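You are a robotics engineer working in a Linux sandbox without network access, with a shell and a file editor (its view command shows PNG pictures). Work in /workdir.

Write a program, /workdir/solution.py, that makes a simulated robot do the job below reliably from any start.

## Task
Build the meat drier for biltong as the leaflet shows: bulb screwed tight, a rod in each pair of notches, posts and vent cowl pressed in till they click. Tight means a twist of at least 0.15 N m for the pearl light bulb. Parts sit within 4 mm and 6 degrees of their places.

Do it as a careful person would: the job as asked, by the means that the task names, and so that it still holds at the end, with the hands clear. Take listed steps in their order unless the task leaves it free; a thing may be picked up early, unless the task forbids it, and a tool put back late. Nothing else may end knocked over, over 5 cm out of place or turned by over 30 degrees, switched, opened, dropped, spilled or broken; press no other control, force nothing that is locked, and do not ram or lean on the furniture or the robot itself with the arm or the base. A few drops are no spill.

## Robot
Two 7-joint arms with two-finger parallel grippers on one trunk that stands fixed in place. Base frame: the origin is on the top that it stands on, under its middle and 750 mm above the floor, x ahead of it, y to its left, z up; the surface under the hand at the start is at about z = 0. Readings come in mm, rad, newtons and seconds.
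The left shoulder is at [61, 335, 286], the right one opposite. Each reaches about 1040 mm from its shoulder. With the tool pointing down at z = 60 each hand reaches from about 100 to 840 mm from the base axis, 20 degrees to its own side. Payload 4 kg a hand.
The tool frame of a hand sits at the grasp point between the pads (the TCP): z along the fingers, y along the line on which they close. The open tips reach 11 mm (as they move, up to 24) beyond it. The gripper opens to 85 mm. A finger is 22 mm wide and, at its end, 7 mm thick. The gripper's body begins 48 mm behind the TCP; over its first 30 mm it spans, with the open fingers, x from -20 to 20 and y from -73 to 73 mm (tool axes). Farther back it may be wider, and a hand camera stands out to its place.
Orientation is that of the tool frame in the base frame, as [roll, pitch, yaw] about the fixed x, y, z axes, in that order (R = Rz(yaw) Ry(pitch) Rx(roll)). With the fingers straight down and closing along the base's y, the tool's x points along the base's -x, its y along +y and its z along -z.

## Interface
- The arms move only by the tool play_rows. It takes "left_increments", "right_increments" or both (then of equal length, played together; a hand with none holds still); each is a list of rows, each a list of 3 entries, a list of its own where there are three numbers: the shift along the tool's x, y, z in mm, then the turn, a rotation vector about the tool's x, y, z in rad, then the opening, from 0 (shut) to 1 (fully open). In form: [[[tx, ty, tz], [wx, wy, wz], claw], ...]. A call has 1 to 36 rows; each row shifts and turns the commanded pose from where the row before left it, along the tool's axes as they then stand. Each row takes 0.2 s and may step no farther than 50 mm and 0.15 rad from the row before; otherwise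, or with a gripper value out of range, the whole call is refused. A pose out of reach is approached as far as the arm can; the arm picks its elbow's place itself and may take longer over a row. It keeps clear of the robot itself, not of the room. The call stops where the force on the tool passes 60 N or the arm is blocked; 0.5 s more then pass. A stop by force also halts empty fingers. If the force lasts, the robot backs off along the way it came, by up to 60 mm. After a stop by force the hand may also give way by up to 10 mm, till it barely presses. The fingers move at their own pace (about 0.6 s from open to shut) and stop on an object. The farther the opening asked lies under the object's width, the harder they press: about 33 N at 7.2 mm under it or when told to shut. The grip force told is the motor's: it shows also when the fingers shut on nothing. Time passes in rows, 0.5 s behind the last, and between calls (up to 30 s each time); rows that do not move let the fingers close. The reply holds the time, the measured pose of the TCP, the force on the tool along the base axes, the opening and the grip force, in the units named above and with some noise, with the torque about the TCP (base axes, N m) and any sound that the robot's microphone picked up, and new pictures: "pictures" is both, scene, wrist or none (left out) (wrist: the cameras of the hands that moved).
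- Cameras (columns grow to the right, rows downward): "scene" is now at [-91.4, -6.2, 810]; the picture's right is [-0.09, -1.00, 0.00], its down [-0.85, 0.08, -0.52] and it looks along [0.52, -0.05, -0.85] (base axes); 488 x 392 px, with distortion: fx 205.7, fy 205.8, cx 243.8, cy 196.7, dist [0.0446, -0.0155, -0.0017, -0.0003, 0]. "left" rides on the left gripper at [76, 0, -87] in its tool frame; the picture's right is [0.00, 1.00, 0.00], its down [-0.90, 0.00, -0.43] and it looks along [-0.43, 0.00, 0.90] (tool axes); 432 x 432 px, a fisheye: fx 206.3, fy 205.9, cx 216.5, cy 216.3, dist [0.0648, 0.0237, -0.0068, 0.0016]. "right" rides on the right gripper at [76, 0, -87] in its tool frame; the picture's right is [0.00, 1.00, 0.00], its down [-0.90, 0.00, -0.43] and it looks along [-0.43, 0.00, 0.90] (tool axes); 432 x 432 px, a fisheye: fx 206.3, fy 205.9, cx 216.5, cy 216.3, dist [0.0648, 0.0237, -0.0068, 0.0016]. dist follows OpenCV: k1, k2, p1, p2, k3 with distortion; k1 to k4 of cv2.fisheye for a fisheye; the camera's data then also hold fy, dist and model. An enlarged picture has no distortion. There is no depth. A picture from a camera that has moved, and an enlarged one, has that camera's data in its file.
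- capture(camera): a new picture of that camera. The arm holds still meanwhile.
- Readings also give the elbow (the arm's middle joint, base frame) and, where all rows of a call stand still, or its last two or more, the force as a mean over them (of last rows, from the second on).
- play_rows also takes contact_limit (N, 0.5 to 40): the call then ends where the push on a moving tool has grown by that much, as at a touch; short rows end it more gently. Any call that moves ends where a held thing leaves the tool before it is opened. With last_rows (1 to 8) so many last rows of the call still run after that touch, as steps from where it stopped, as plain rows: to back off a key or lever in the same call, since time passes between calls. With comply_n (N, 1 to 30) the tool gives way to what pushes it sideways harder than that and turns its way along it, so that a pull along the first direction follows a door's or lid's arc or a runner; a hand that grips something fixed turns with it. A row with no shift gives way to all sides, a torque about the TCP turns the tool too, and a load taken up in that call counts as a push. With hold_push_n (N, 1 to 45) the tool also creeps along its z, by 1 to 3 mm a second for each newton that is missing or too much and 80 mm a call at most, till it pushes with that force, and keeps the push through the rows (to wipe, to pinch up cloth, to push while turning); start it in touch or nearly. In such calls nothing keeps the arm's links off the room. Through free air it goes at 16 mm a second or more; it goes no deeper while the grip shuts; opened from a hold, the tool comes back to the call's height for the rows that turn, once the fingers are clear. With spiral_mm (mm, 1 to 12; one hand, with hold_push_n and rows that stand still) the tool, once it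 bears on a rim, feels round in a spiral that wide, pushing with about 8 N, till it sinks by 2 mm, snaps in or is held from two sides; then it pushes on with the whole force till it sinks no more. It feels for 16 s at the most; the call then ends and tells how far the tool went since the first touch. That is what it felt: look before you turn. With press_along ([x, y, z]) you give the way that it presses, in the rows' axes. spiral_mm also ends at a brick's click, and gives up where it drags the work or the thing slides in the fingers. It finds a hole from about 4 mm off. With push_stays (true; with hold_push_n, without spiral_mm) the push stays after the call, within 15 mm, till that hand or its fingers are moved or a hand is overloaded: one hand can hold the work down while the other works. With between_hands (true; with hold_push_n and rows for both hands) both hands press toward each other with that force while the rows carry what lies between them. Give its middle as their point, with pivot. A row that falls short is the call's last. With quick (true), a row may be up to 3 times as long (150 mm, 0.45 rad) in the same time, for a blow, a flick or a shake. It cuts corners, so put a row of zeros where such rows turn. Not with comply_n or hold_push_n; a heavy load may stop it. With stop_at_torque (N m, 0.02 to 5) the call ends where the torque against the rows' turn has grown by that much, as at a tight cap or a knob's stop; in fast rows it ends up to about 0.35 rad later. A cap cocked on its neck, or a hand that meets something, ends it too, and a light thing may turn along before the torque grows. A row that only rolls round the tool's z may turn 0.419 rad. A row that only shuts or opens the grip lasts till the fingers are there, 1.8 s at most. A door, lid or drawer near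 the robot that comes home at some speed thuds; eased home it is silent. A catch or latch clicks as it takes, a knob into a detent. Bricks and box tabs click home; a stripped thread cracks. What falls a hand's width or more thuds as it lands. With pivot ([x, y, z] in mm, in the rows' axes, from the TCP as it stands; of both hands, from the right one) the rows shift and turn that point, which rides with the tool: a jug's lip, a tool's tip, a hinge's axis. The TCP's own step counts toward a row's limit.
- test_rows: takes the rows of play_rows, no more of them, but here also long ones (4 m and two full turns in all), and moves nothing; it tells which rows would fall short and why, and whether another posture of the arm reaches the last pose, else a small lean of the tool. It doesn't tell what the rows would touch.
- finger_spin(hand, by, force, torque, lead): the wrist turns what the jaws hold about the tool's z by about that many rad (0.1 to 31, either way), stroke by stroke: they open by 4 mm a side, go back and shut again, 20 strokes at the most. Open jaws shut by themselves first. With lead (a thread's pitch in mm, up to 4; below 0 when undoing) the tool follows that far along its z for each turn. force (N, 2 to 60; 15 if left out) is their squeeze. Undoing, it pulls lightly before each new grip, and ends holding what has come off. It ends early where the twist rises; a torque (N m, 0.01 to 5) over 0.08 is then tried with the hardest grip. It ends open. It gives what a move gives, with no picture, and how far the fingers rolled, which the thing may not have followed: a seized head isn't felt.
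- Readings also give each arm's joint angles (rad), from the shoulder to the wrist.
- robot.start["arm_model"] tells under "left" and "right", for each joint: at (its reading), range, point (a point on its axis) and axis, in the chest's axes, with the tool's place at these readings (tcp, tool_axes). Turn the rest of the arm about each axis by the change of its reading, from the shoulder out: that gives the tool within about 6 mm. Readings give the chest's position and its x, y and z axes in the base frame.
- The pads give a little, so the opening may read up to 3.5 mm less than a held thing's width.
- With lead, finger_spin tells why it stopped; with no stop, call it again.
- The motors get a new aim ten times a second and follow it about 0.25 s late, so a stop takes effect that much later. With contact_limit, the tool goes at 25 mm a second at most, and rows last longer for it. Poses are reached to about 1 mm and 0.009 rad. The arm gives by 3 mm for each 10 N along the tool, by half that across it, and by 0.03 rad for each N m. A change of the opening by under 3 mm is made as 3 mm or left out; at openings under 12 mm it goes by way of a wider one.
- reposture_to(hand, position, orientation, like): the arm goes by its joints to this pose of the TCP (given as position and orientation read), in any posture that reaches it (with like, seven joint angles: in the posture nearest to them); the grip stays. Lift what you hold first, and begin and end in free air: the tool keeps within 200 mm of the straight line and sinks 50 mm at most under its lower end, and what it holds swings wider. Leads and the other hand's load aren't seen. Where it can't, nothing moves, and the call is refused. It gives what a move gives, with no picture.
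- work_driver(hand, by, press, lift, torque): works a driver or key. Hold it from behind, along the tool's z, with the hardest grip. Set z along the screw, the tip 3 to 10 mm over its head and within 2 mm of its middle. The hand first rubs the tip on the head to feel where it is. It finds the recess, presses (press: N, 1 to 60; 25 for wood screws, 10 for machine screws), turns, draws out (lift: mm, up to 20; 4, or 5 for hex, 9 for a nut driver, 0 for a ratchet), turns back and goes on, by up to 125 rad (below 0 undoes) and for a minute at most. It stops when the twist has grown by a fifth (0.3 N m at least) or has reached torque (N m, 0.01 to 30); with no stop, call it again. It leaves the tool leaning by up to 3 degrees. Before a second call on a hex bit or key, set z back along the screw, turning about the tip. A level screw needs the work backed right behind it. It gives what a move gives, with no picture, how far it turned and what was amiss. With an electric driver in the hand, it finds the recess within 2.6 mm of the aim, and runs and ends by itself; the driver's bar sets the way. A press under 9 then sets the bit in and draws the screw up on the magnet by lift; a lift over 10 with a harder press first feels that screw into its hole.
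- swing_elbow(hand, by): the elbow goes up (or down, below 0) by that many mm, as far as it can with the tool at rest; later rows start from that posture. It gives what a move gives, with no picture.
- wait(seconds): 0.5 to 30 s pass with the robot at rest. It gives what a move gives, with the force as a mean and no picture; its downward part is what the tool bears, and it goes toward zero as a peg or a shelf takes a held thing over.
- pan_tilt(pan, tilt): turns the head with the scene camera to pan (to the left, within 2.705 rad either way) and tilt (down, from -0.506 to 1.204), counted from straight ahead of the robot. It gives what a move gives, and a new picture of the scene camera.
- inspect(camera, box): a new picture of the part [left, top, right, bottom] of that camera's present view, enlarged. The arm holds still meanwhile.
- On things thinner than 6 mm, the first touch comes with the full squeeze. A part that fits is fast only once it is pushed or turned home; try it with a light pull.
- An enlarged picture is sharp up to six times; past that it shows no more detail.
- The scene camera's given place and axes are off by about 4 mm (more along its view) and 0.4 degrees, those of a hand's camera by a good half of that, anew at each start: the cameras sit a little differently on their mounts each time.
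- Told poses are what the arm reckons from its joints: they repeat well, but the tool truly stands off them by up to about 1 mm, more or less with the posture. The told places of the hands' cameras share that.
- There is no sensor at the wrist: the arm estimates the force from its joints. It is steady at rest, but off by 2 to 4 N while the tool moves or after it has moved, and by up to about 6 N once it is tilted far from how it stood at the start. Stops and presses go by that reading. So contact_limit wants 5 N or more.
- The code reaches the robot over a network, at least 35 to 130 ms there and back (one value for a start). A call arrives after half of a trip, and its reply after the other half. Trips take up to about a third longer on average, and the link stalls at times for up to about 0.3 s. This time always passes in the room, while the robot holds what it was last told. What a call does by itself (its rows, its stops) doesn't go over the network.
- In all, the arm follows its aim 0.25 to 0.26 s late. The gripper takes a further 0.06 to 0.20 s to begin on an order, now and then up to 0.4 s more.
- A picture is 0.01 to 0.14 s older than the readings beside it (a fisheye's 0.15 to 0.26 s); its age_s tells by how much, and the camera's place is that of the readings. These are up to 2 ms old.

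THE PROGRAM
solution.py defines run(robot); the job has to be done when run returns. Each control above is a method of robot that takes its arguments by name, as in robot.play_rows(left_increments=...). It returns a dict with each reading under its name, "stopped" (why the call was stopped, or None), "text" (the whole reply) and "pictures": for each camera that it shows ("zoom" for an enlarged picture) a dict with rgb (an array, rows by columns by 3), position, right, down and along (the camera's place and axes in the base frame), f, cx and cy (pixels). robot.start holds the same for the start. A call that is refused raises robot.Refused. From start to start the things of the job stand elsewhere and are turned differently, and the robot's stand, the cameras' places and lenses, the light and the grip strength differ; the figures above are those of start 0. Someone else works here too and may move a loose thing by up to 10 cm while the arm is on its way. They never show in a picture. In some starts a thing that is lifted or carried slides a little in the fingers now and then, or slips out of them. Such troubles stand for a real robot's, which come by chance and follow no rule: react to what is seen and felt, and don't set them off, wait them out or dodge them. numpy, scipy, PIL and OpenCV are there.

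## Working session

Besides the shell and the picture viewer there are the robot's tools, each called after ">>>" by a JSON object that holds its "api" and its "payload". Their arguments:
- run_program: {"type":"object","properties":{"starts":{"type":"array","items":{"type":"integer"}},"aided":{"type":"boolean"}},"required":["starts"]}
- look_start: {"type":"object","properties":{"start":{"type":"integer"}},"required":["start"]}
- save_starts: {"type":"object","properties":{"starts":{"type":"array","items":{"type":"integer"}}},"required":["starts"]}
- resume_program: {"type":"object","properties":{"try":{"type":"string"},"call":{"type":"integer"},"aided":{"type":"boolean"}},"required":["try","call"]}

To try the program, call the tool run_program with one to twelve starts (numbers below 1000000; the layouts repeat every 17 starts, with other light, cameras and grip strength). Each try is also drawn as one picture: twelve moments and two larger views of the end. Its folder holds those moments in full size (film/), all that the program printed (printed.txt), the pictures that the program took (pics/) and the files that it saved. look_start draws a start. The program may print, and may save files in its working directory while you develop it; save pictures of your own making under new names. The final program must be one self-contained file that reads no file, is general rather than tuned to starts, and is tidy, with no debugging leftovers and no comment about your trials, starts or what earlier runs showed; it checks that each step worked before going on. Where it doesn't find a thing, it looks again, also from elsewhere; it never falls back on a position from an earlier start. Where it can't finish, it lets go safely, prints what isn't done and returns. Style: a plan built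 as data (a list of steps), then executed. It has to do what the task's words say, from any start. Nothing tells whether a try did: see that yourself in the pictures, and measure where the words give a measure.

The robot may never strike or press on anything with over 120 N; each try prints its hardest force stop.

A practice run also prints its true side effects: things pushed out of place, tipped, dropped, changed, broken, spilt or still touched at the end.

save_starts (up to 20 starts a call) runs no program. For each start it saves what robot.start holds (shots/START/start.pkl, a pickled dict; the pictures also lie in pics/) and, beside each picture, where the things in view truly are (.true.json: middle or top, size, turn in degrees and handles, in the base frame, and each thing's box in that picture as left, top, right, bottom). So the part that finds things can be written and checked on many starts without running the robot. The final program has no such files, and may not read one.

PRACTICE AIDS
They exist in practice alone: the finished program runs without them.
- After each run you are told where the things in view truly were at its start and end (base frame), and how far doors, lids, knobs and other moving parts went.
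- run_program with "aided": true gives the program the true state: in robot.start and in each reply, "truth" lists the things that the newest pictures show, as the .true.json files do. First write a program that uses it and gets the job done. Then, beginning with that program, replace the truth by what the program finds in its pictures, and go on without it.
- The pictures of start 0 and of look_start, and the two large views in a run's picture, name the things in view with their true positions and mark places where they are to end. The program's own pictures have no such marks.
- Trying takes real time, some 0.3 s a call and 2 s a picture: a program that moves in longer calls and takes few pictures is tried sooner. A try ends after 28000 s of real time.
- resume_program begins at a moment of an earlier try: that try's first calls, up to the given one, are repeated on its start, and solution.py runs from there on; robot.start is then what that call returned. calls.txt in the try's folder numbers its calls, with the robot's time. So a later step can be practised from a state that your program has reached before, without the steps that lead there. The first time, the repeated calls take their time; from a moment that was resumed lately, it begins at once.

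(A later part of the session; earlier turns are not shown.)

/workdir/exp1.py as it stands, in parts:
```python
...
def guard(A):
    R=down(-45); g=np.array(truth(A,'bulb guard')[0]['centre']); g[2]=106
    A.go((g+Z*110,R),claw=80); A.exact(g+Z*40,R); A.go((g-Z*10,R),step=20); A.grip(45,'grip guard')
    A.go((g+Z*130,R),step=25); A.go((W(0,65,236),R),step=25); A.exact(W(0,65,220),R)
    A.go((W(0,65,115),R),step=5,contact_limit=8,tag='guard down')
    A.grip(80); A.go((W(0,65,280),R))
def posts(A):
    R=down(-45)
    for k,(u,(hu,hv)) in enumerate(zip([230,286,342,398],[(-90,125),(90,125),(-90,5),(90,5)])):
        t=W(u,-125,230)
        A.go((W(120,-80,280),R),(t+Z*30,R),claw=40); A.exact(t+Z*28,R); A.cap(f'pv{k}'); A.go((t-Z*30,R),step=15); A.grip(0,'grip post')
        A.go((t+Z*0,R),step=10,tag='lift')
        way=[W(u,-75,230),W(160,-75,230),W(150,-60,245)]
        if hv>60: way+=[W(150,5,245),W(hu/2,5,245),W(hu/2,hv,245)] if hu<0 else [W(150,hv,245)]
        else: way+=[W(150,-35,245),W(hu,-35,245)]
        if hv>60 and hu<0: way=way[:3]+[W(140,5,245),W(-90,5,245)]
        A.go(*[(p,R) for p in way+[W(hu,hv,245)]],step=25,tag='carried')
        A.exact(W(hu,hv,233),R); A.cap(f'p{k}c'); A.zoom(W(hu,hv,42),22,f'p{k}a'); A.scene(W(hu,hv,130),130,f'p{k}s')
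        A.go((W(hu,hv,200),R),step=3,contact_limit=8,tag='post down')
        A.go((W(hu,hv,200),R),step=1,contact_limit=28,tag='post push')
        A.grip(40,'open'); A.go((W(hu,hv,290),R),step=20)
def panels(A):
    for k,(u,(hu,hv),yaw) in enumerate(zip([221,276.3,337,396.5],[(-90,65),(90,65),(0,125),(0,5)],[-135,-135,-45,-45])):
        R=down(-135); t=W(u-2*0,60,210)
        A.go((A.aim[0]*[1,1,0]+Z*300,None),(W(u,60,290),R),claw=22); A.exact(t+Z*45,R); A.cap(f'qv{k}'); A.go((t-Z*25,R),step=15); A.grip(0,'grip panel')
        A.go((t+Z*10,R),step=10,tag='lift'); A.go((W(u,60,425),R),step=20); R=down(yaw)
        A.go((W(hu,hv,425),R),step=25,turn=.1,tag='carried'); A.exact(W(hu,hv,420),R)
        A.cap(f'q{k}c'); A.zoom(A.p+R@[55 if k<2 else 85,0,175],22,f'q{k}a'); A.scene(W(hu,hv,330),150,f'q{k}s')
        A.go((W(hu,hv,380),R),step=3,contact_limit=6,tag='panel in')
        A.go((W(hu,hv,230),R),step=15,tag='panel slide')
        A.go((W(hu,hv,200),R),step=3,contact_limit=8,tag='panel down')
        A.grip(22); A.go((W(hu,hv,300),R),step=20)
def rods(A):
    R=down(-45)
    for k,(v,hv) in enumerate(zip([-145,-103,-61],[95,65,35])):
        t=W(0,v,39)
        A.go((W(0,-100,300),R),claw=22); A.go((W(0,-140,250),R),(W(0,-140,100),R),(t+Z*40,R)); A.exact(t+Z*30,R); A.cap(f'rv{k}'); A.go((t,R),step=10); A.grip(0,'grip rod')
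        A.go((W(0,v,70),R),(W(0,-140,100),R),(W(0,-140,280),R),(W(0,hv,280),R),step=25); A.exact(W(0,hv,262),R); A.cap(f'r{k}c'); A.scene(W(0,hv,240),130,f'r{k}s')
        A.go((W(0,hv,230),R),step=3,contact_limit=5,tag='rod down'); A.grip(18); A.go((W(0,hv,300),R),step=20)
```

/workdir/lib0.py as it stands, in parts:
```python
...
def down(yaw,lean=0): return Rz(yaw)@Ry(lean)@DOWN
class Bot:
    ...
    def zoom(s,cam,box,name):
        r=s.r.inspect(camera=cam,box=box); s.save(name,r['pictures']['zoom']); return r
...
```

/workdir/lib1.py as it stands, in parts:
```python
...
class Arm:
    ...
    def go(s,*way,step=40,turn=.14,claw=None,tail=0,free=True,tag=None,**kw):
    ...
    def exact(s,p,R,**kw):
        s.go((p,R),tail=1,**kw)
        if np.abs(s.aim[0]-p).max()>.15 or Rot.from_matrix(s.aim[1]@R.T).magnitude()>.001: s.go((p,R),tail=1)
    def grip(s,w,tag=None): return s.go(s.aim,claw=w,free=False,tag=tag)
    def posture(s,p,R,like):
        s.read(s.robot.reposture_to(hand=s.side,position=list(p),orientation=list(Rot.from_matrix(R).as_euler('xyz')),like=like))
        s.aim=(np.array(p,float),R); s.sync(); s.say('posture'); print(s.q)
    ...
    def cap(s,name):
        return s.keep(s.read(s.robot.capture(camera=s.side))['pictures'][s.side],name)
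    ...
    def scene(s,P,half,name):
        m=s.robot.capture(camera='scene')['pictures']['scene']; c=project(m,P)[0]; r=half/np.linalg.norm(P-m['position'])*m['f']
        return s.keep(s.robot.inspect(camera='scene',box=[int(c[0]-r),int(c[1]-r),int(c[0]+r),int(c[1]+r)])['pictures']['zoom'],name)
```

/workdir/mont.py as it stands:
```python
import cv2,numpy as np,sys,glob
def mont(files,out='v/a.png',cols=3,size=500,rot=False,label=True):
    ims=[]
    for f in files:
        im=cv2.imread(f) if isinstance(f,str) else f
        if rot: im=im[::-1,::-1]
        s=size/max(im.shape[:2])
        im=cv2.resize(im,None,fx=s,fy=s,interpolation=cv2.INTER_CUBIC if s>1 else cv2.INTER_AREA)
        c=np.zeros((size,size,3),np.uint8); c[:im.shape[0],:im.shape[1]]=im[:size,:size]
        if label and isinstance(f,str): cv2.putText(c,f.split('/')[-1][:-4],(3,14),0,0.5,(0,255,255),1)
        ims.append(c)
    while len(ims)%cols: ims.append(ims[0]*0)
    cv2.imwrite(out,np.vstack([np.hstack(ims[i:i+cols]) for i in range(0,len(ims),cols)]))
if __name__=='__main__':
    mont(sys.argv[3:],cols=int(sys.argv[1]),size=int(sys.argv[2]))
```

View /workdir/v/m1.png

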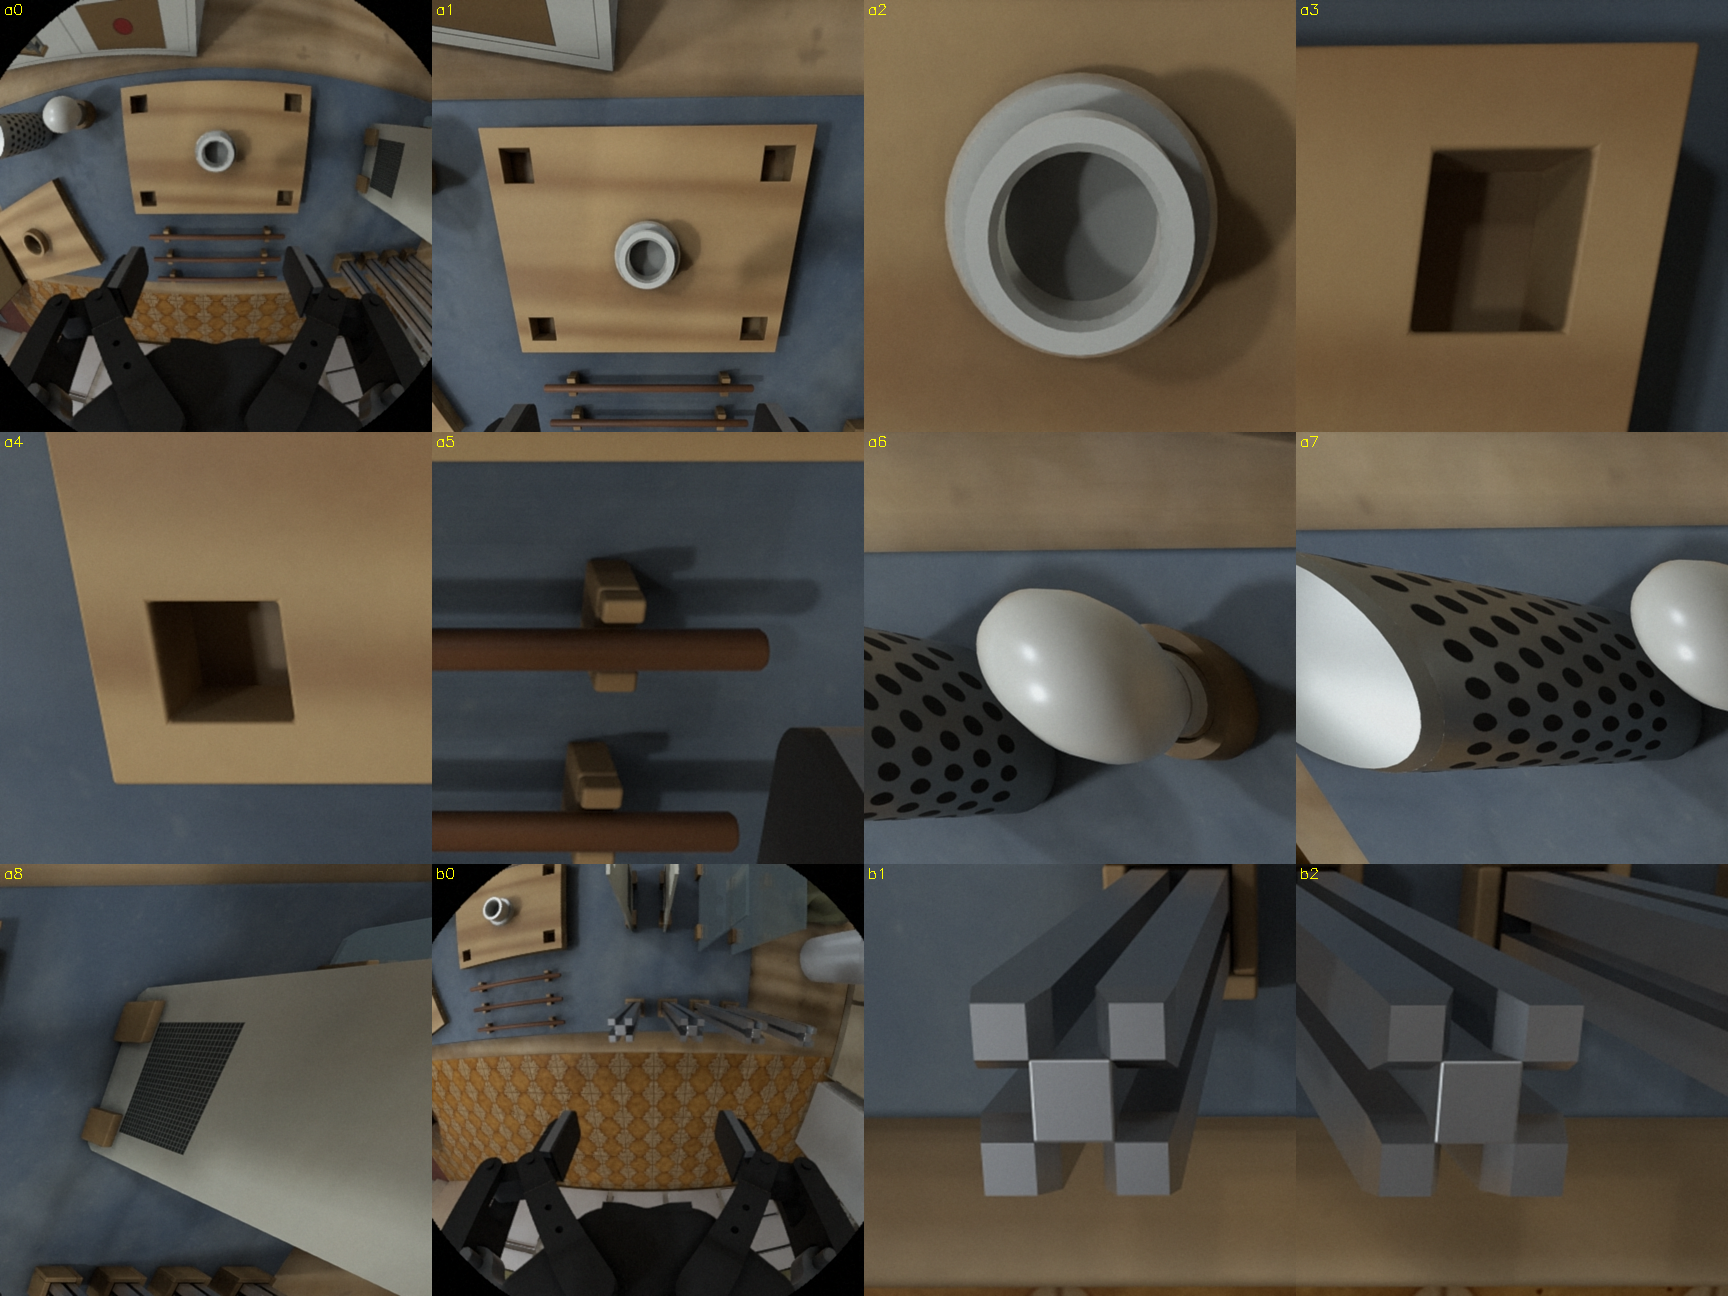

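View /workdir/v/m2.png

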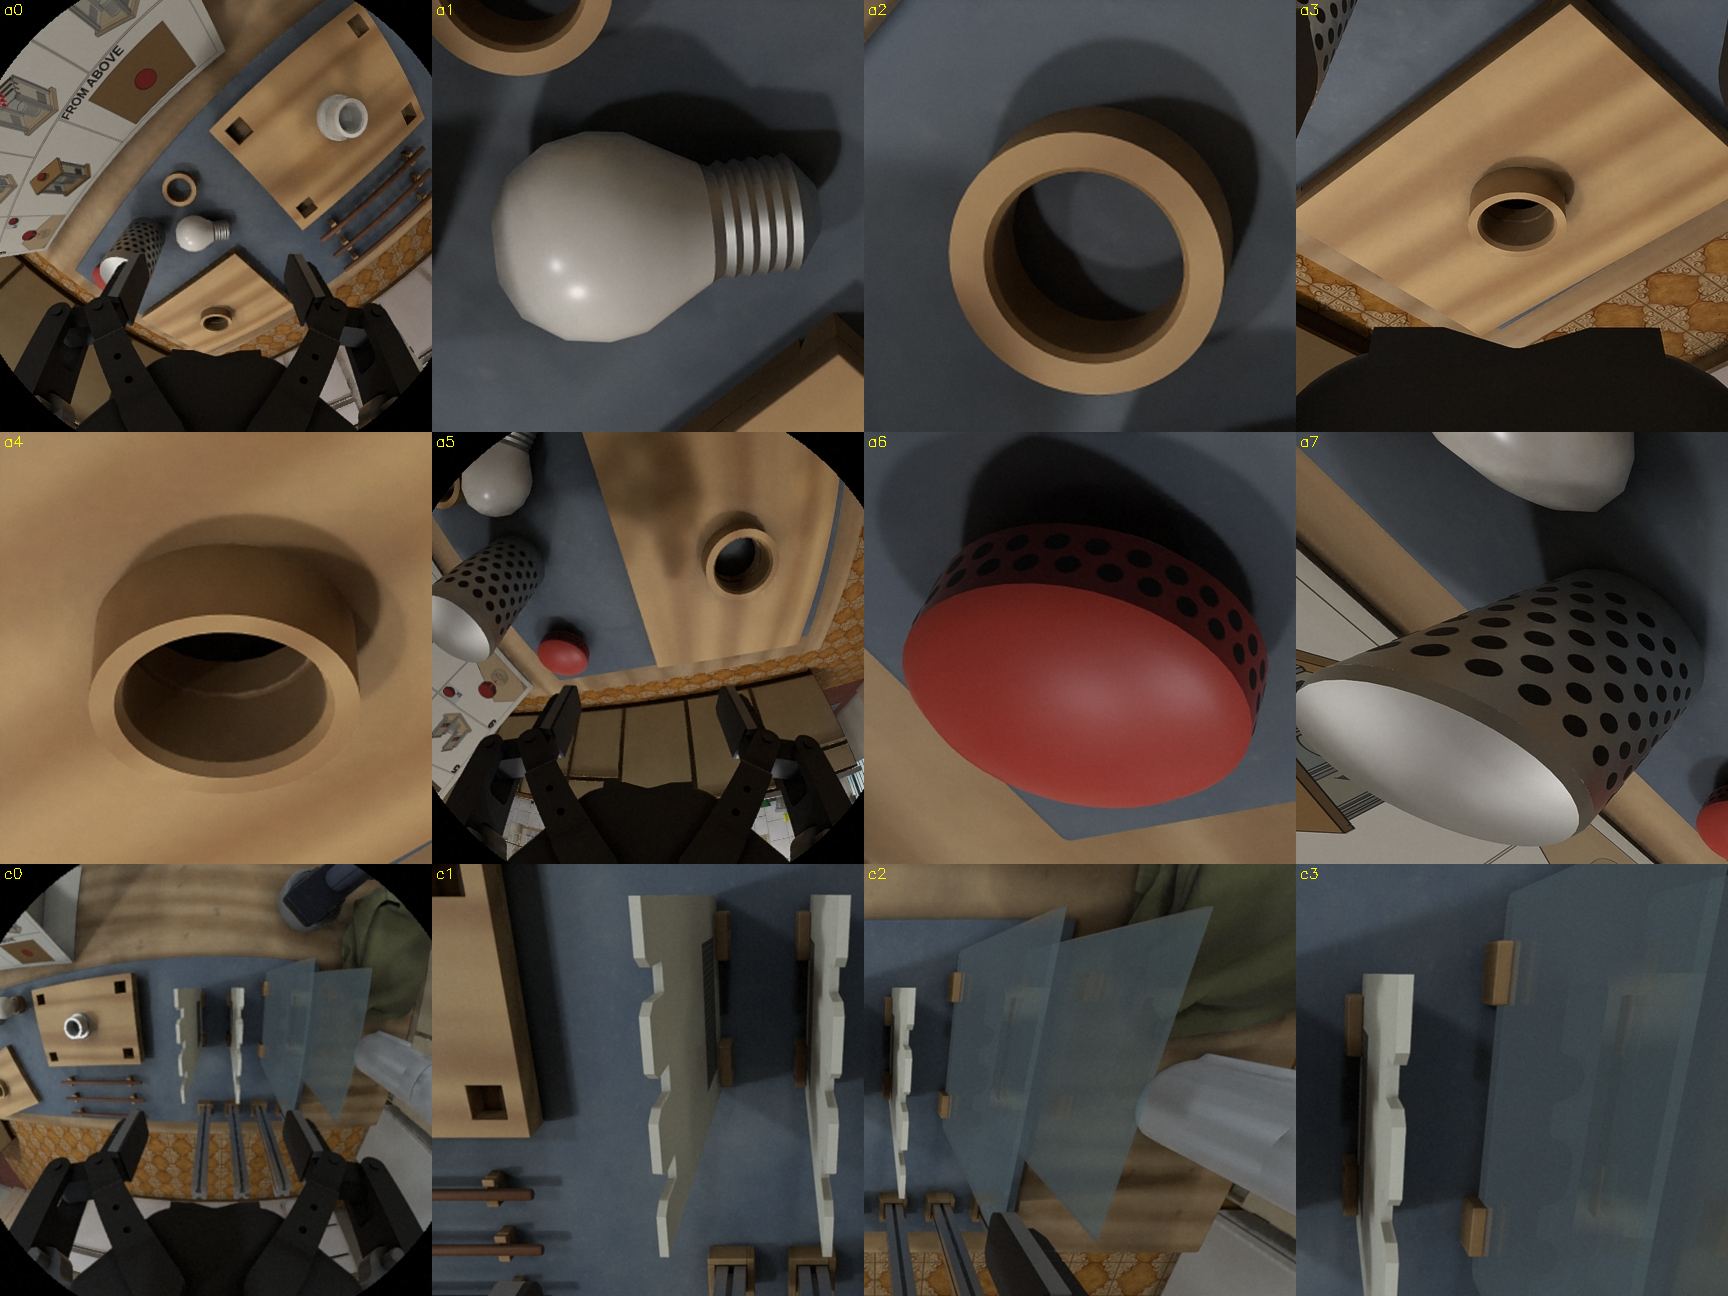

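```bash
cd /workdir && cat > exp2.py <<'E'
from exp1 import *
def setup(robot):
    L=Arm(robot,'left'); A=Arm(robot,'right')
    L.go((L.p+[0,0,30],None),([330,520,380],down(-20)))
    A.go((A.p*[1,1,0]+Z*400,None))
    A.posture([450,-200,400],down(-45),[-0.4,0.5,-0.8,1.3,0.4,1.6,1.4])
    return L,A
def put(A,tip,P,R):
    A.exact(P-R@tip,R)
    for i in range(2):
        e=P-(A.p+A.R@tip); e[2]=0
        if np.abs(e).max()<.55: break
        A.go((A.aim[0]+e,A.aim[1]),tail=1,free=False)
    print('put err',np.round(P-(A.p+A.R@tip),2))
def posts(A,ks=range(4)):
    R=down(-45)
    for k in ks:
        u=[230,286,342,398][k]; hu,hv=[(-90,125),(90,125),(-90,5),(90,5)][k]
        t=W(u,-125,230)
        A.go((W(120,-80,280),R),(t+Z*32,R),claw=40); A.exact(t+Z*30,R); A.cap(f'pv{k}'); A.go((t-Z*42,R),step=15,tail=1); 
        tip=A.R.T@(W(u,-125,12)-A.p); tip[1]=0
        A.grip(0,'grip post'); A.cap(f'pg{k}'); print('tip',tip)
        z=188+34
        A.go((W(u,-125,z),R),step=10,tag='lift')
        way=[W(u,-75,z),W(160,-75,z),W(150,-60,z)]
        if hv>60 and hu<0: way+=[W(140,5,z),W(-90,5,z)]
        elif hv>60: way+=[W(150,hv,z)]
        else: way+=[W(150,-35,z),W(hu,-35,z)]
        A.go(*[(p,R) for p in way+[W(hu,hv,z)]],step=25,tag='carried')
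        put(A,tip,W(hu,hv,44),R); A.cap(f'p{k}c'); A.zoom(W(hu,hv,42),22,f'p{k}a'); A.scene(W(hu,hv,130),130,f'p{k}s')
        A.go((A.aim[0]-Z*26,A.aim[1]),step=3,contact_limit=8,tag='post down',free=False)
        if A.p[2]-tip[2]>36:
            A.go(A.aim,tail=2,hold_push_n=12,spiral_mm=4,tag='spiral')
        A.go(A.aim,tail=9,hold_push_n=25,tag='push')
        A.grip(40,'open'); A.go((W(hu,hv,290),R),step=20)
def panels(A,ks=range(4)):
    for k in ks:
        u=[221,276.3,337,396.5][k]; hu,hv=[(-90,65),(90,65),(0,125),(0,5)][k]; yaw=[-135,-135,-45,-45][k]
        R=down(-135); t=W(u,60,210)
        A.go((A.aim[0]*[1,1,0]+Z*300,None),(W(u,60,290),R),claw=22); A.exact(t+Z*45,R); A.cap(f'qv{k}'); A.go((t-Z*30,R),step=15,tail=1)
        tip=A.R.T@(W(u,60,12)-A.p); tip[1]=0
        A.grip(0,'grip panel')
        A.go((t+Z*10,R),step=10,tag='lift'); A.go((W(u,60,420),R),step=20); R=down(yaw)
        A.go((W(hu,hv,420),R),step=25,turn=.1,tag='carried'); put(A,tip,W(hu,hv,244),R)
        A.cap(f'q{k}c'); A.zoom(A.p+R@[55 if k<2 else 85,0,172],22,f'q{k}a'); A.scene(W(hu,hv,330),150,f'q{k}s')
        A.go((A.aim[0]-Z*35,A.aim[1]),step=3,contact_limit=6,tag='panel in',free=False)
        if A.last['stopped']: return
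        A.go((W(hu,hv,225),R),step=15,tag='panel slide')
        A.go((W(hu,hv,195),R),step=3,contact_limit=8,tag='panel down')
        A.grip(22); A.go((W(hu,hv,300),R),step=20)
def views(A,name):
    for i,(u,v,z,yaw) in enumerate([(-60,65,330,-45),(0,0,340,-135)]):
        A.go((W(u,v,z),down(yaw)),tail=1); A.cap(f'{name}{i}'); A.zoom(W(0,65,235),130,f'{name}{i}z')
    A.scene(W(0,65,140),170,f'{name}s')
E
cat > solution.py <<'E'
import sys,os
sys.path.insert(0,'/workdir')
from exp2 import *
def run(robot):
    L,A=setup(robot)
    print(robot.capture(camera='scene')['truth'][:30])
    guard(A); posts(A); views(A,'f'); panels(A); views(A,'g'); rods(A); views(A,'h')
E
```

```text
(no output)
```

>>> {"api": "run_program", "payload": {"starts": [2], "aided": true}}

```text
start 2: the program ran to its end; ended at 341 s after 236 calls; force stops 1, the hardest at 60 N; side effects: none; picture: runs/013_start2/film.png
truly, at the start (base frame, mm): bulb guard middle [598.0, -371.0, 59.0], turned 135.0 degrees; end panel middle [285.0, 19.0, 111.0], turned 135.0 degrees; clear side pane middle [203.0, 101.0, 111.0], turned 135.0 degrees; end panel middle [246.0, 58.0, 111.0], turned 135.0 degrees; clear side pane middle [161.0, 143.0, 111.0], turned 135.0 degrees; hanging rod middle [527.0, -52.0, 28.0], turned 135.0 degrees; hanging rod middle [557.0, -22.0, 28.0], turned 135.0 degrees; hanging rod middle [587.0, 7.0, 28.0], turned 135.0 degrees; drier lid middle [741.0, -201.0, 29.0], turned 122.0 degrees; pearl light bulb middle [541.0, -279.0, 32.0], turned -64.0 degrees; corner post middle [410.0, 156.0, 121.0], turned 135.0 degrees; corner post middle [370.0, 195.0, 121.0], turned 135.0 degrees; corner post middle [331.0, 235.0, 121.0], turned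 135.0 degrees; corner post middle [291.0, 274.0, 121.0], turned 135.0 degrees; vent cowl middle [687.0, -403.0, 28.0], turned -109.0 degrees; meat drier leaflet middle [457.0, -479.0, 133.0], turned 132.0 degrees
truly, at the end (base frame, mm): bulb guard middle [439.0, -140.0, 87.0], turned 135.0 degrees; end panel middle [269.0, 42.0, 126.0], turned 135.0 degrees; clear side pane middle [197.0, 103.0, 111.0], turned 135.0 degrees; end panel middle [240.0, 64.0, 111.0], turned 135.0 degrees; clear side pane middle [481.0, -100.0, 139.0], turned -135.0 degrees; hanging rod middle [465.0, -116.0, 44.0], turned 133.0 degrees; hanging rod middle [437.0, -142.0, 138.0], turned 135.0 degrees; hanging rod middle [407.0, -175.0, 44.0], turned 135.0 degrees; drier lid middle [741.0, -200.0, 29.0], turned 122.0 degrees; pearl light bulb middle [541.0, -278.0, 32.0], turned -63.0 degrees; corner post middle [460.0, -247.0, 131.0], turned 135.0 degrees; corner post middle [333.0, -120.0, 131.0], turned 135.0 degrees; corner post middle [545.0, -162.0, 131.0], turned 135.0 degrees; corner post middle [417.0, -35.0, 131.0], turned 135.0 degrees; vent cowl middle [687.0, -403.0, 28.0], turned -109.0 degrees; drier base middle [439.0, -141.0, 40.0], turned 135.0 degrees
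he commanded pose is now the measured one
carried err=1.1 t=215.7 uvz=[ -0.7 124.3 420.4] F=[0.3 0.4 1.1] M=[-0.1  0.1  0.1] w=0.0 g=28.4 stops so far: 1, the hardest at 60 N
put err [0.12 0.55 0.2 ]
panel in err=0.7 t=222.4 uvz=[  0.4 125.9 376.8] F=[1.9 0.4 3.1] M=[0.01 0.29 0.17] w=0.0 g=27.6 stops so far: 1, the hardest at 60 N
panel slide err=1.3 t=225.2 uvz=[  0.3 123.9 224.5] F=[ 0.7 -0.6  2. ] M=[0.11 0.18 0.2 ] w=0.0 g=27.7 stops so far: 1, the hardest at 60 N
panel down err=1.5 t=228.1 uvz=[  0.8 123.7 194.7] F=[ 0.4 -0.9  1.2] M=[ 0.19 -0.1   0.17] w=0.0 g=28.0 stops so far: 1, the hardest at 60 N
grip panel err=0.8 t=240.1 uvz=[396.7  59.7 180.7] F=[-1.9  2.6  2.7] M=[0.1  0.12 0.22] w=2.8 g=30.4 stops so far: 1, the hardest at 60 N
lift err=1.2 t=241.6 uvz=[395.7  60.2 220.8] F=[ 0.3  0.  -1. ] M=[0.1  0.12 0.06] w=2.8 g=30.3 stops so far: 1, the hardest at 60 N
carried err=1.6 t=248.3 uvz=[-3.000e-01  5.400e+00  4.215e+02] F=[-0.2  1.6  0.1] M=[-0.24  0.08  0.14] w=2.8 g=29.8 stops so far: 1, the hardest at 60 N
put err [ 0.28  0.29 -0.11]
panel in err=0.9 t=256.1 uvz=[  1.8   6.8 378.4] F=[-1.1  0.6  0.2] M=[0.18 0.05 0.19] w=2.8 g=29.7 stops so far: 1, the hardest at 60 N
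panel slide err=1.1 t=259.0 uvz=[  1.    4.9 224.5] F=[-2.4 -0.6  1.2] M=[0.09 0.42 0.19] w=2.8 g=29.7 stops so far: 1, the hardest at 60 N
panel down err=13.7 t=261.4 uvz=[  0.8   4.9 208.7] F=[-3.2 -1.1  4.6] M=[0.06 0.18 0.17] w=2.8 g=30.6 stops so far: 1, the hardest at 60 N | stopped in row 9 (right hand): the force on the tool changed by as much as was asked; the commanded pose now lies on the row's line, as far along as the tool got
grip rod err=0.8 t=279.0 uvz=[   0.3 -144.2   39.1] F=[-1.2 -0.8  0.1] M=[-0.11  0.16  0.12] w=7.6 g=34.7 stops so far: 1, the hardest at 60 N
rod down err=0.7 t=288.4 uvz=[1.000e-01 9.440e+01 2.296e+02] F=[0.4 0.7 2.5] M=[-0.02  0.11  0.19] w=7.6 g=35.4 stops so far: 1, the hardest at 60 N
grip rod err=0.9 t=301.1 uvz=[  -0.2 -102.2   38.8] F=[-2.2 -1.6  1.9] M=[-0.01  0.14  0.15] w=7.6 g=34.7 stops so far: 1, the hardest at 60 N
rod down err=0.7 t=311.3 uvz=[ -0.7  65.1 229.9] F=[ 0.4 -1.8  2. ] M=[0.25 0.07 0.15] w=7.6 g=35.1 stops so far: 1, the hardest at 60 N
grip rod err=1.3 t=323.0 uvz=[  0.5 -60.2  38.3] F=[-2.  -1.9  2.3] M=[-0.01  0.03  0.1 ] w=7.6 g=34.3 stops so far: 1, the hardest at 60 N
rod down err=0.9 t=333.2 uvz=[ -0.8  34.9 229.9] F=[ 0.7 -1.   1.1] M=[0.11 0.21 0.2 ] w=7.6 g=35.0 stops so far: 1, the hardest at 60 N
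```

```bash
cd /workdir && tail -n +2 runs/013_start2/printed.txt | cut -c1-260 | head -52; head -1 runs/013_start2/printed.txt | grep -o "{'name': 'pearl[^}]*}"
```

```text
[-0.332  0.379 -1.019  1.271  0.323  1.663  1.731]
[{'name': 'bulb guard', 'centre': [598.0, -371.0, 59.0], 'size': [57.0, 57.0, 94.0], 'yaw': 135.0, 'tilt': 0, 'foot_top_z': [12.0, 106.0]}, {'name': 'end panel', 'centre': [285.0, 19.0, 111.0], 'size': [3.0, 110.0, 198.0], 'yaw': 135.0, 'tilt': 2, 'foot_top_z'
grip guard err=0.5 t=18.0 uvz=[-275.1  114.8   96.2] F=[-0.9  0.4  1.1] M=[-0.15 -0.14  0.07] w=56.8 g=34.9 
guard down err=9.1 t=28.9 uvz=[ -0.3  64.9 124.1] F=[-0.1  0.4  1.4] M=[-0.08  0.11  0.15] w=56.8 g=35.0 stopped in row 21 (right hand): the force on the tool changed by as much as was asked; the commanded pose now lies on the row's line, as far along as the t
grip post err=0.3 t=38.3 uvz=[ 229.8 -124.9  188.2] F=[0.5 0.3 1.7] M=[-0.07  0.14  0.1 ] w=20.0 g=35.1 
tip [  0.33171426   0.         175.99975044]
lift err=1.2 t=39.9 uvz=[ 230.8 -125.   222.9] F=[-0.5  0.1 -1.2] M=[ 0.04 -0.08  0.08] w=20.0 g=34.0 
carried err=0.9 t=45.5 uvz=[-89.4 125.6 222.3] F=[ 1.1 -0.7  0.1] M=[ 0.11  0.18 -0.07] w=20.0 g=34.8 
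put err [-0.06  0.29  0.4 ]
post down err=5.8 t=50.9 uvz=[-90.4 124.4 199.7] F=[ 1.  -1.1  1.8] M=[0.11 0.25 0.17] w=20.0 g=34.6 stopped in row 9 (right hand): the force on the tool changed by as much as was asked; the commanded pose now lies on the row's line, as far along as the tool g
push err=1.6 t=53.5 uvz=[-91.2 124.3 198.3] F=[-1.3 -2.3 22.9] M=[-0.06  0.61  0.17] w=20.0 g=34.3 heard: snap
open err=1.2 t=55.6 uvz=[-90.5 125.3 198.2] F=[1.5 0.7 0.9] M=[-0.04  0.21  0.13] w=40.5 g=0.0 
None err=10.1 t=57.3 uvz=[-89.9 125.8 279.9] F=[-0.5  1.3  1.2] M=[-0.24 -0.06  0.08] w=40.5 g=0.0 
None err=2.1 t=60.7 uvz=[ 286.  -124.1  260.1] F=[ 1.1 -1.5  0.1] M=[0.3  0.14 0.12] w=40.5 g=0.0 
grip post err=0.5 t=66.0 uvz=[ 286.  -124.5  188. ] F=[-0.1 -1.2  2.4] M=[0.13 0.02 0.15] w=20.0 g=35.0 
tip [1.16821427e-01 0.00000000e+00 1.75800253e+02]
lift err=1.4 t=67.7 uvz=[ 286.9 -124.   221.7] F=[ 0.2 -0.5 -1.4] M=[0.04 0.03 0.03] w=20.0 g=35.1 
carried err=0.5 t=72.3 uvz=[ 90.2 124.7 221.6] F=[0.8 0.5 0. ] M=[-0.05  0.17  0.05] w=20.0 g=34.6 
put err [0.11 0.07 0.2 ]
post down err=6.8 t=76.3 uvz=[ 89.7 125.  200.6] F=[0.  0.  2.2] M=[-0.11  0.12  0.01] w=20.0 g=35.1 stopped in row 9 (right hand): the force on the tool changed by as much as was asked; the commanded pose now lies on the row's line, as far along as the tool g
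push err=1.3 t=78.9 uvz=[ 89.7 124.9 199.3] F=[-3.3 -4.4 24.8] M=[-0.13  0.38  0.1 ] w=20.0 g=35.3 heard: snap
open err=1.4 t=81.0 uvz=[ 89.7 126.3 199.3] F=[0.7 0.8 1.4] M=[-0.12  0.12  0.05] w=40.5 g=0.1 
None err=8.8 t=82.8 uvz=[ 90.6 125.4 281.2] F=[1.  0.5 0.5] M=[-0.06  0.11  0.02] w=40.5 g=0.0 
grip post err=0.5 t=89.9 uvz=[ 341.5 -125.1  188. ] F=[-0.5 -1.1  2.7] M=[0.04 0.09 0.15] w=20.0 g=35.1 
tip [  0.60881532   0.         175.90002858]
lift err=0.5 t=91.5 uvz=[ 342.  -124.9  222.5] F=[ 0.4  0.3 -0.6] M=[-0.04  0.13  0.01] w=20.0 g=34.9 
carried err=0.6 t=97.1 uvz=[-89.6   5.4 221.9] F=[1.  0.3 0.1] M=[0.   0.21 0.07] w=20.0 g=35.0 
put err [-0.16 -0.11  0.3 ]
post down err=5.3 t=101.7 uvz=[-90.2   4.5 199.2] F=[ 0.6 -0.1  1.5] M=[0.01 0.14 0.14] w=20.0 g=35.1 stopped in row 9 (right hand): the force on the tool changed by as much as was asked; the commanded pose now lies on the row's line, as far along as the tool 
push err=1.2 t=104.5 uvz=[-89.8   4.1 198.2] F=[-3.9 -1.7 24.2] M=[-0.09  0.5   0.19] w=20.0 g=35.0 heard: snap
open err=1.5 t=106.3 uvz=[-90.4   5.4 197.9] F=[0.3 0.3 0.9] M=[0.01 0.04 0.19] w=40.5 g=0.0 
None err=12.2 t=108.0 uvz=[-90.2   6.1 277.8] F=[1.4 0.5 0.3] M=[-0.07  0.27  0.11] w=40.5 g=0.1 
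grip post err=0.7 t=115.8 uvz=[ 398.2 -124.3  187.9] F=[0.4 0.5 1.7] M=[-0.07  0.03  0.13] w=20.0 g=35.0 
tip [  0.53233182   0.         175.69806553]
lift err=0.7 t=117.5 uvz=[ 398.2 -124.7  222.6] F=[ 1.  -0.5  0.3] M=[0.06 0.18 0.05] w=20.0 g=35.0 
carried err=1.2 t=122.1 uvz=[ 89.7   6.2 221.9] F=[1.2 0.4 0. ] M=[0.03 0.14 0.11] w=20.0 g=35.0 
put err [ 0.1  -0.07  0.8 ]
post down err=5.5 t=126.5 uvz=[ 89.9   5.1 199.1] F=[0.  0.2 1. ] M=[-0.05 -0.04  0.19] w=20.0 g=34.7 stopped in row 9 (right hand): the force on the tool changed by as much as was asked; the commanded pose now lies on the row's line, as far along as the tool 
push err=1.3 t=129.1 uvz=[ 90.2   5.2 197.8] F=[-2.3 -4.6 23.4] M=[-0.18  0.28  0.2 ] w=20.0 g=34.7 heard: snap
open err=0.7 t=131.0 uvz=[ 90.2   5.9 197.8] F=[ 0.7 -0.2  1.4] M=[-0.03  0.02  0.17] w=40.5 g=0.1 
None err=11.7 t=132.6 uvz=[ 89.2   5.7 278.3] F=[ 1.2 -0.4  1. ] M=[-0.02  0.15  0.07] w=40.5 g=0.0 
grip panel err=0.9 t=144.9 uvz=[221.6  60.4 180.1] F=[-1.9  1.5  1.1] M=[0.32 0.25 0.09] w=2.8 g=29.4 
lift err=1.2 t=146.6 uvz=[220.1  60.  220.7] F=[-0.2 -0.5  0. ] M=[-0.01 -0.08  0.04] w=2.8 g=30.2 
None err=0.3 t=149.2 uvz=[220.9  60.1 419.7] F=[0.9 1.8 1. ] M=[-0.23  0.08  0.15] w=0.0 g=25.4 heard: thud | stopped in row 10 (right hand): the held thing left the tool; the commanded pose is now the measured one
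carried err=1.4 t=152.6 uvz=[-89.9  64.3 418.8] F=[ 1.7 -0.9  1.6] M=[0.12 0.29 0.1 ] w=0.0 g=24.9 
put err [ 0.28  0.25 -0.  ]
panel in err=0.6 t=158.3 uvz=[-90.4  65.3 375.9] F=[ 0.  -0.3  1.2] M=[0.09 0.   0.12] w=0.0 g=25.3 
panel slide err=1.3 t=161.1 uvz=[-89.2  64.1 224.6] F=[ 0.7 -1.1  2.4] M=[0.24 0.13 0.15] w=0.0 g=24.6 
panel down err=1.9 t=164.1 uvz=[-88.9  63.6 195.4] F=[0.8 0.2 1.8] M=[0.03 0.09 0.12] w=0.0 g=25.3 
None err=24.1 t=173.4 uvz=[275.2  57.8 204. ] F=[ 5.6 -2.6 -0.3] M=[-0.56 -0.09 -0.13] w=40.7 g=15.0 stops so far: 1, the hardest at 60 N | stopped in row 7 (right hand): the force on the tool passed its limit at 60 N (the readings are from after the stop); th
grip panel err=2.6 t=179.1 uvz=[277.4  57.3 205.4] F=[ 3.3 -2.3  1.6] M=[-0.56 -0.06  0.04] w=41.2 g=15.0 stops so far: 1, the hardest at 60 N
lift err=8.5 t=180.7 uvz=[282.7  59.  225.5] F=[-0.1 -0.7  7.5] M=[-0.08  0.07  0.05] w=26.7 g=21.7 stops so far: 1, the hardest at 60 N
```

View /workdir/runs/013_start2/film.png

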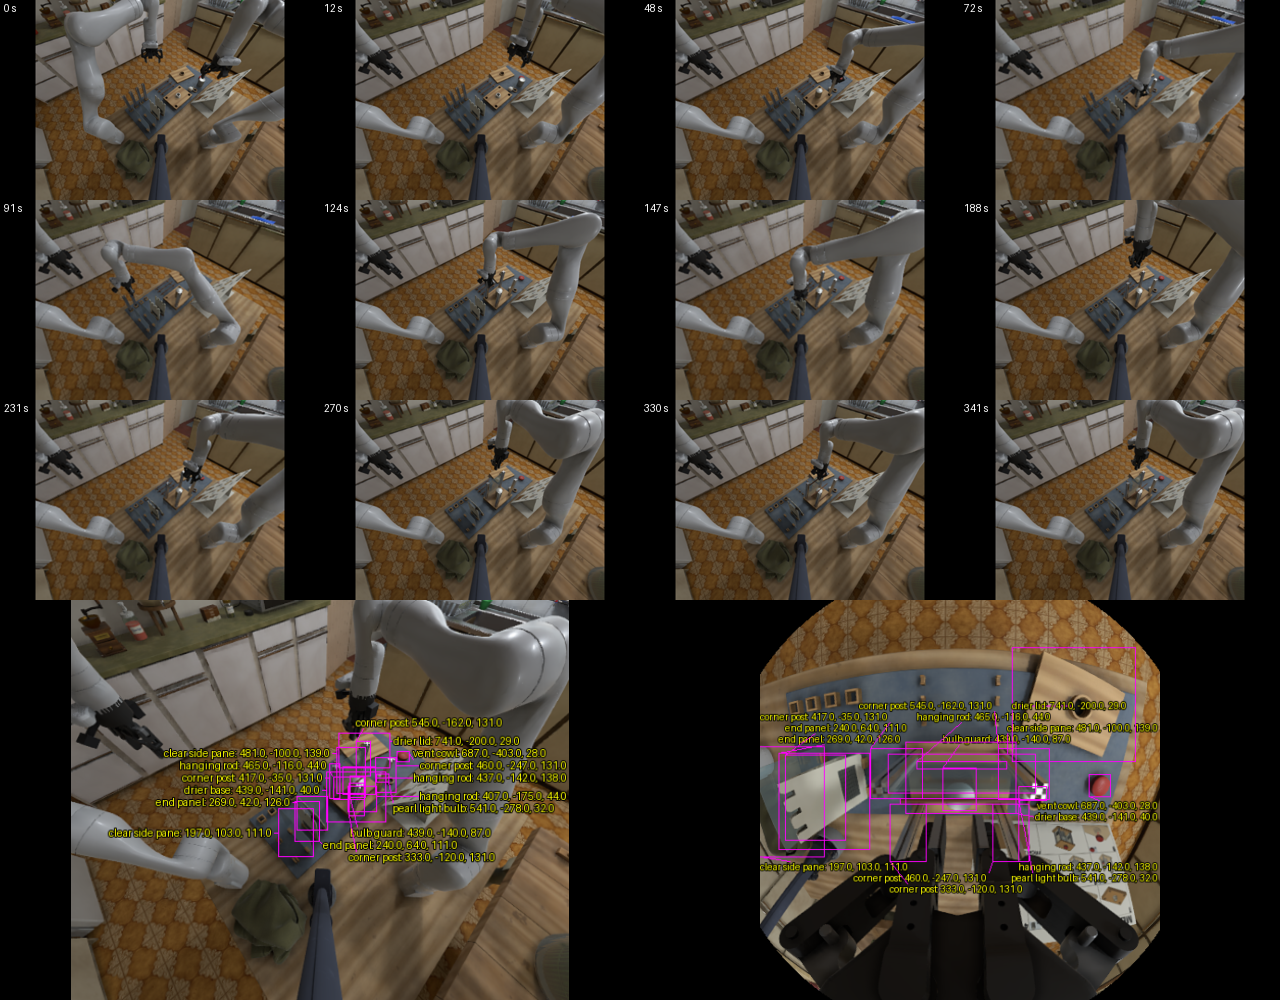

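```bash
cd /workdir && R=runs/013_start2; python3 mont.py 4 432 $R/pg0.png $R/p0c.png $R/p0a.png $R/p0s.png $R/f0.png $R/f0z.png $R/fs.png $R/qv3.png $R/q3c.png $R/q3a.png $R/q3s.png $R/g1z.png; grep -n "" $R/calls.txt | sed -n '95,125p' | cut -c1-150
```

```text
95:95 141.7 s play_rows
96:96 141.9 s capture
97:97 143.7 s play_rows
98:98 144.9 s play_rows
99:99 146.6 s play_rows
100:100 149.2 s play_rows
101:101 152.6 s play_rows
102:102 153.6 s play_rows
103:103 154.6 s play_rows
104:104 154.8 s capture
105:105 154.9 s inspect
106:106 155.1 s capture
107:107 155.2 s inspect
108:108 158.3 s play_rows
109:109 161.1 s play_rows
110:110 164.1 s play_rows
111:111 165.3 s play_rows
112:112 167.2 s play_rows
113:113 170.2 s play_rows
114:114 171.2 s play_rows
115:115 171.3 s capture
116:116 173.4 s play_rows
117:117 179.1 s play_rows
118:118 180.7 s play_rows
119:119 181.8 s play_rows
120:120 184.6 s play_rows
121:121 185.6 s play_rows
122:122 186.7 s play_rows
123:123 187.7 s play_rows
124:124 187.8 s capture
125:125 188.0 s inspect
```

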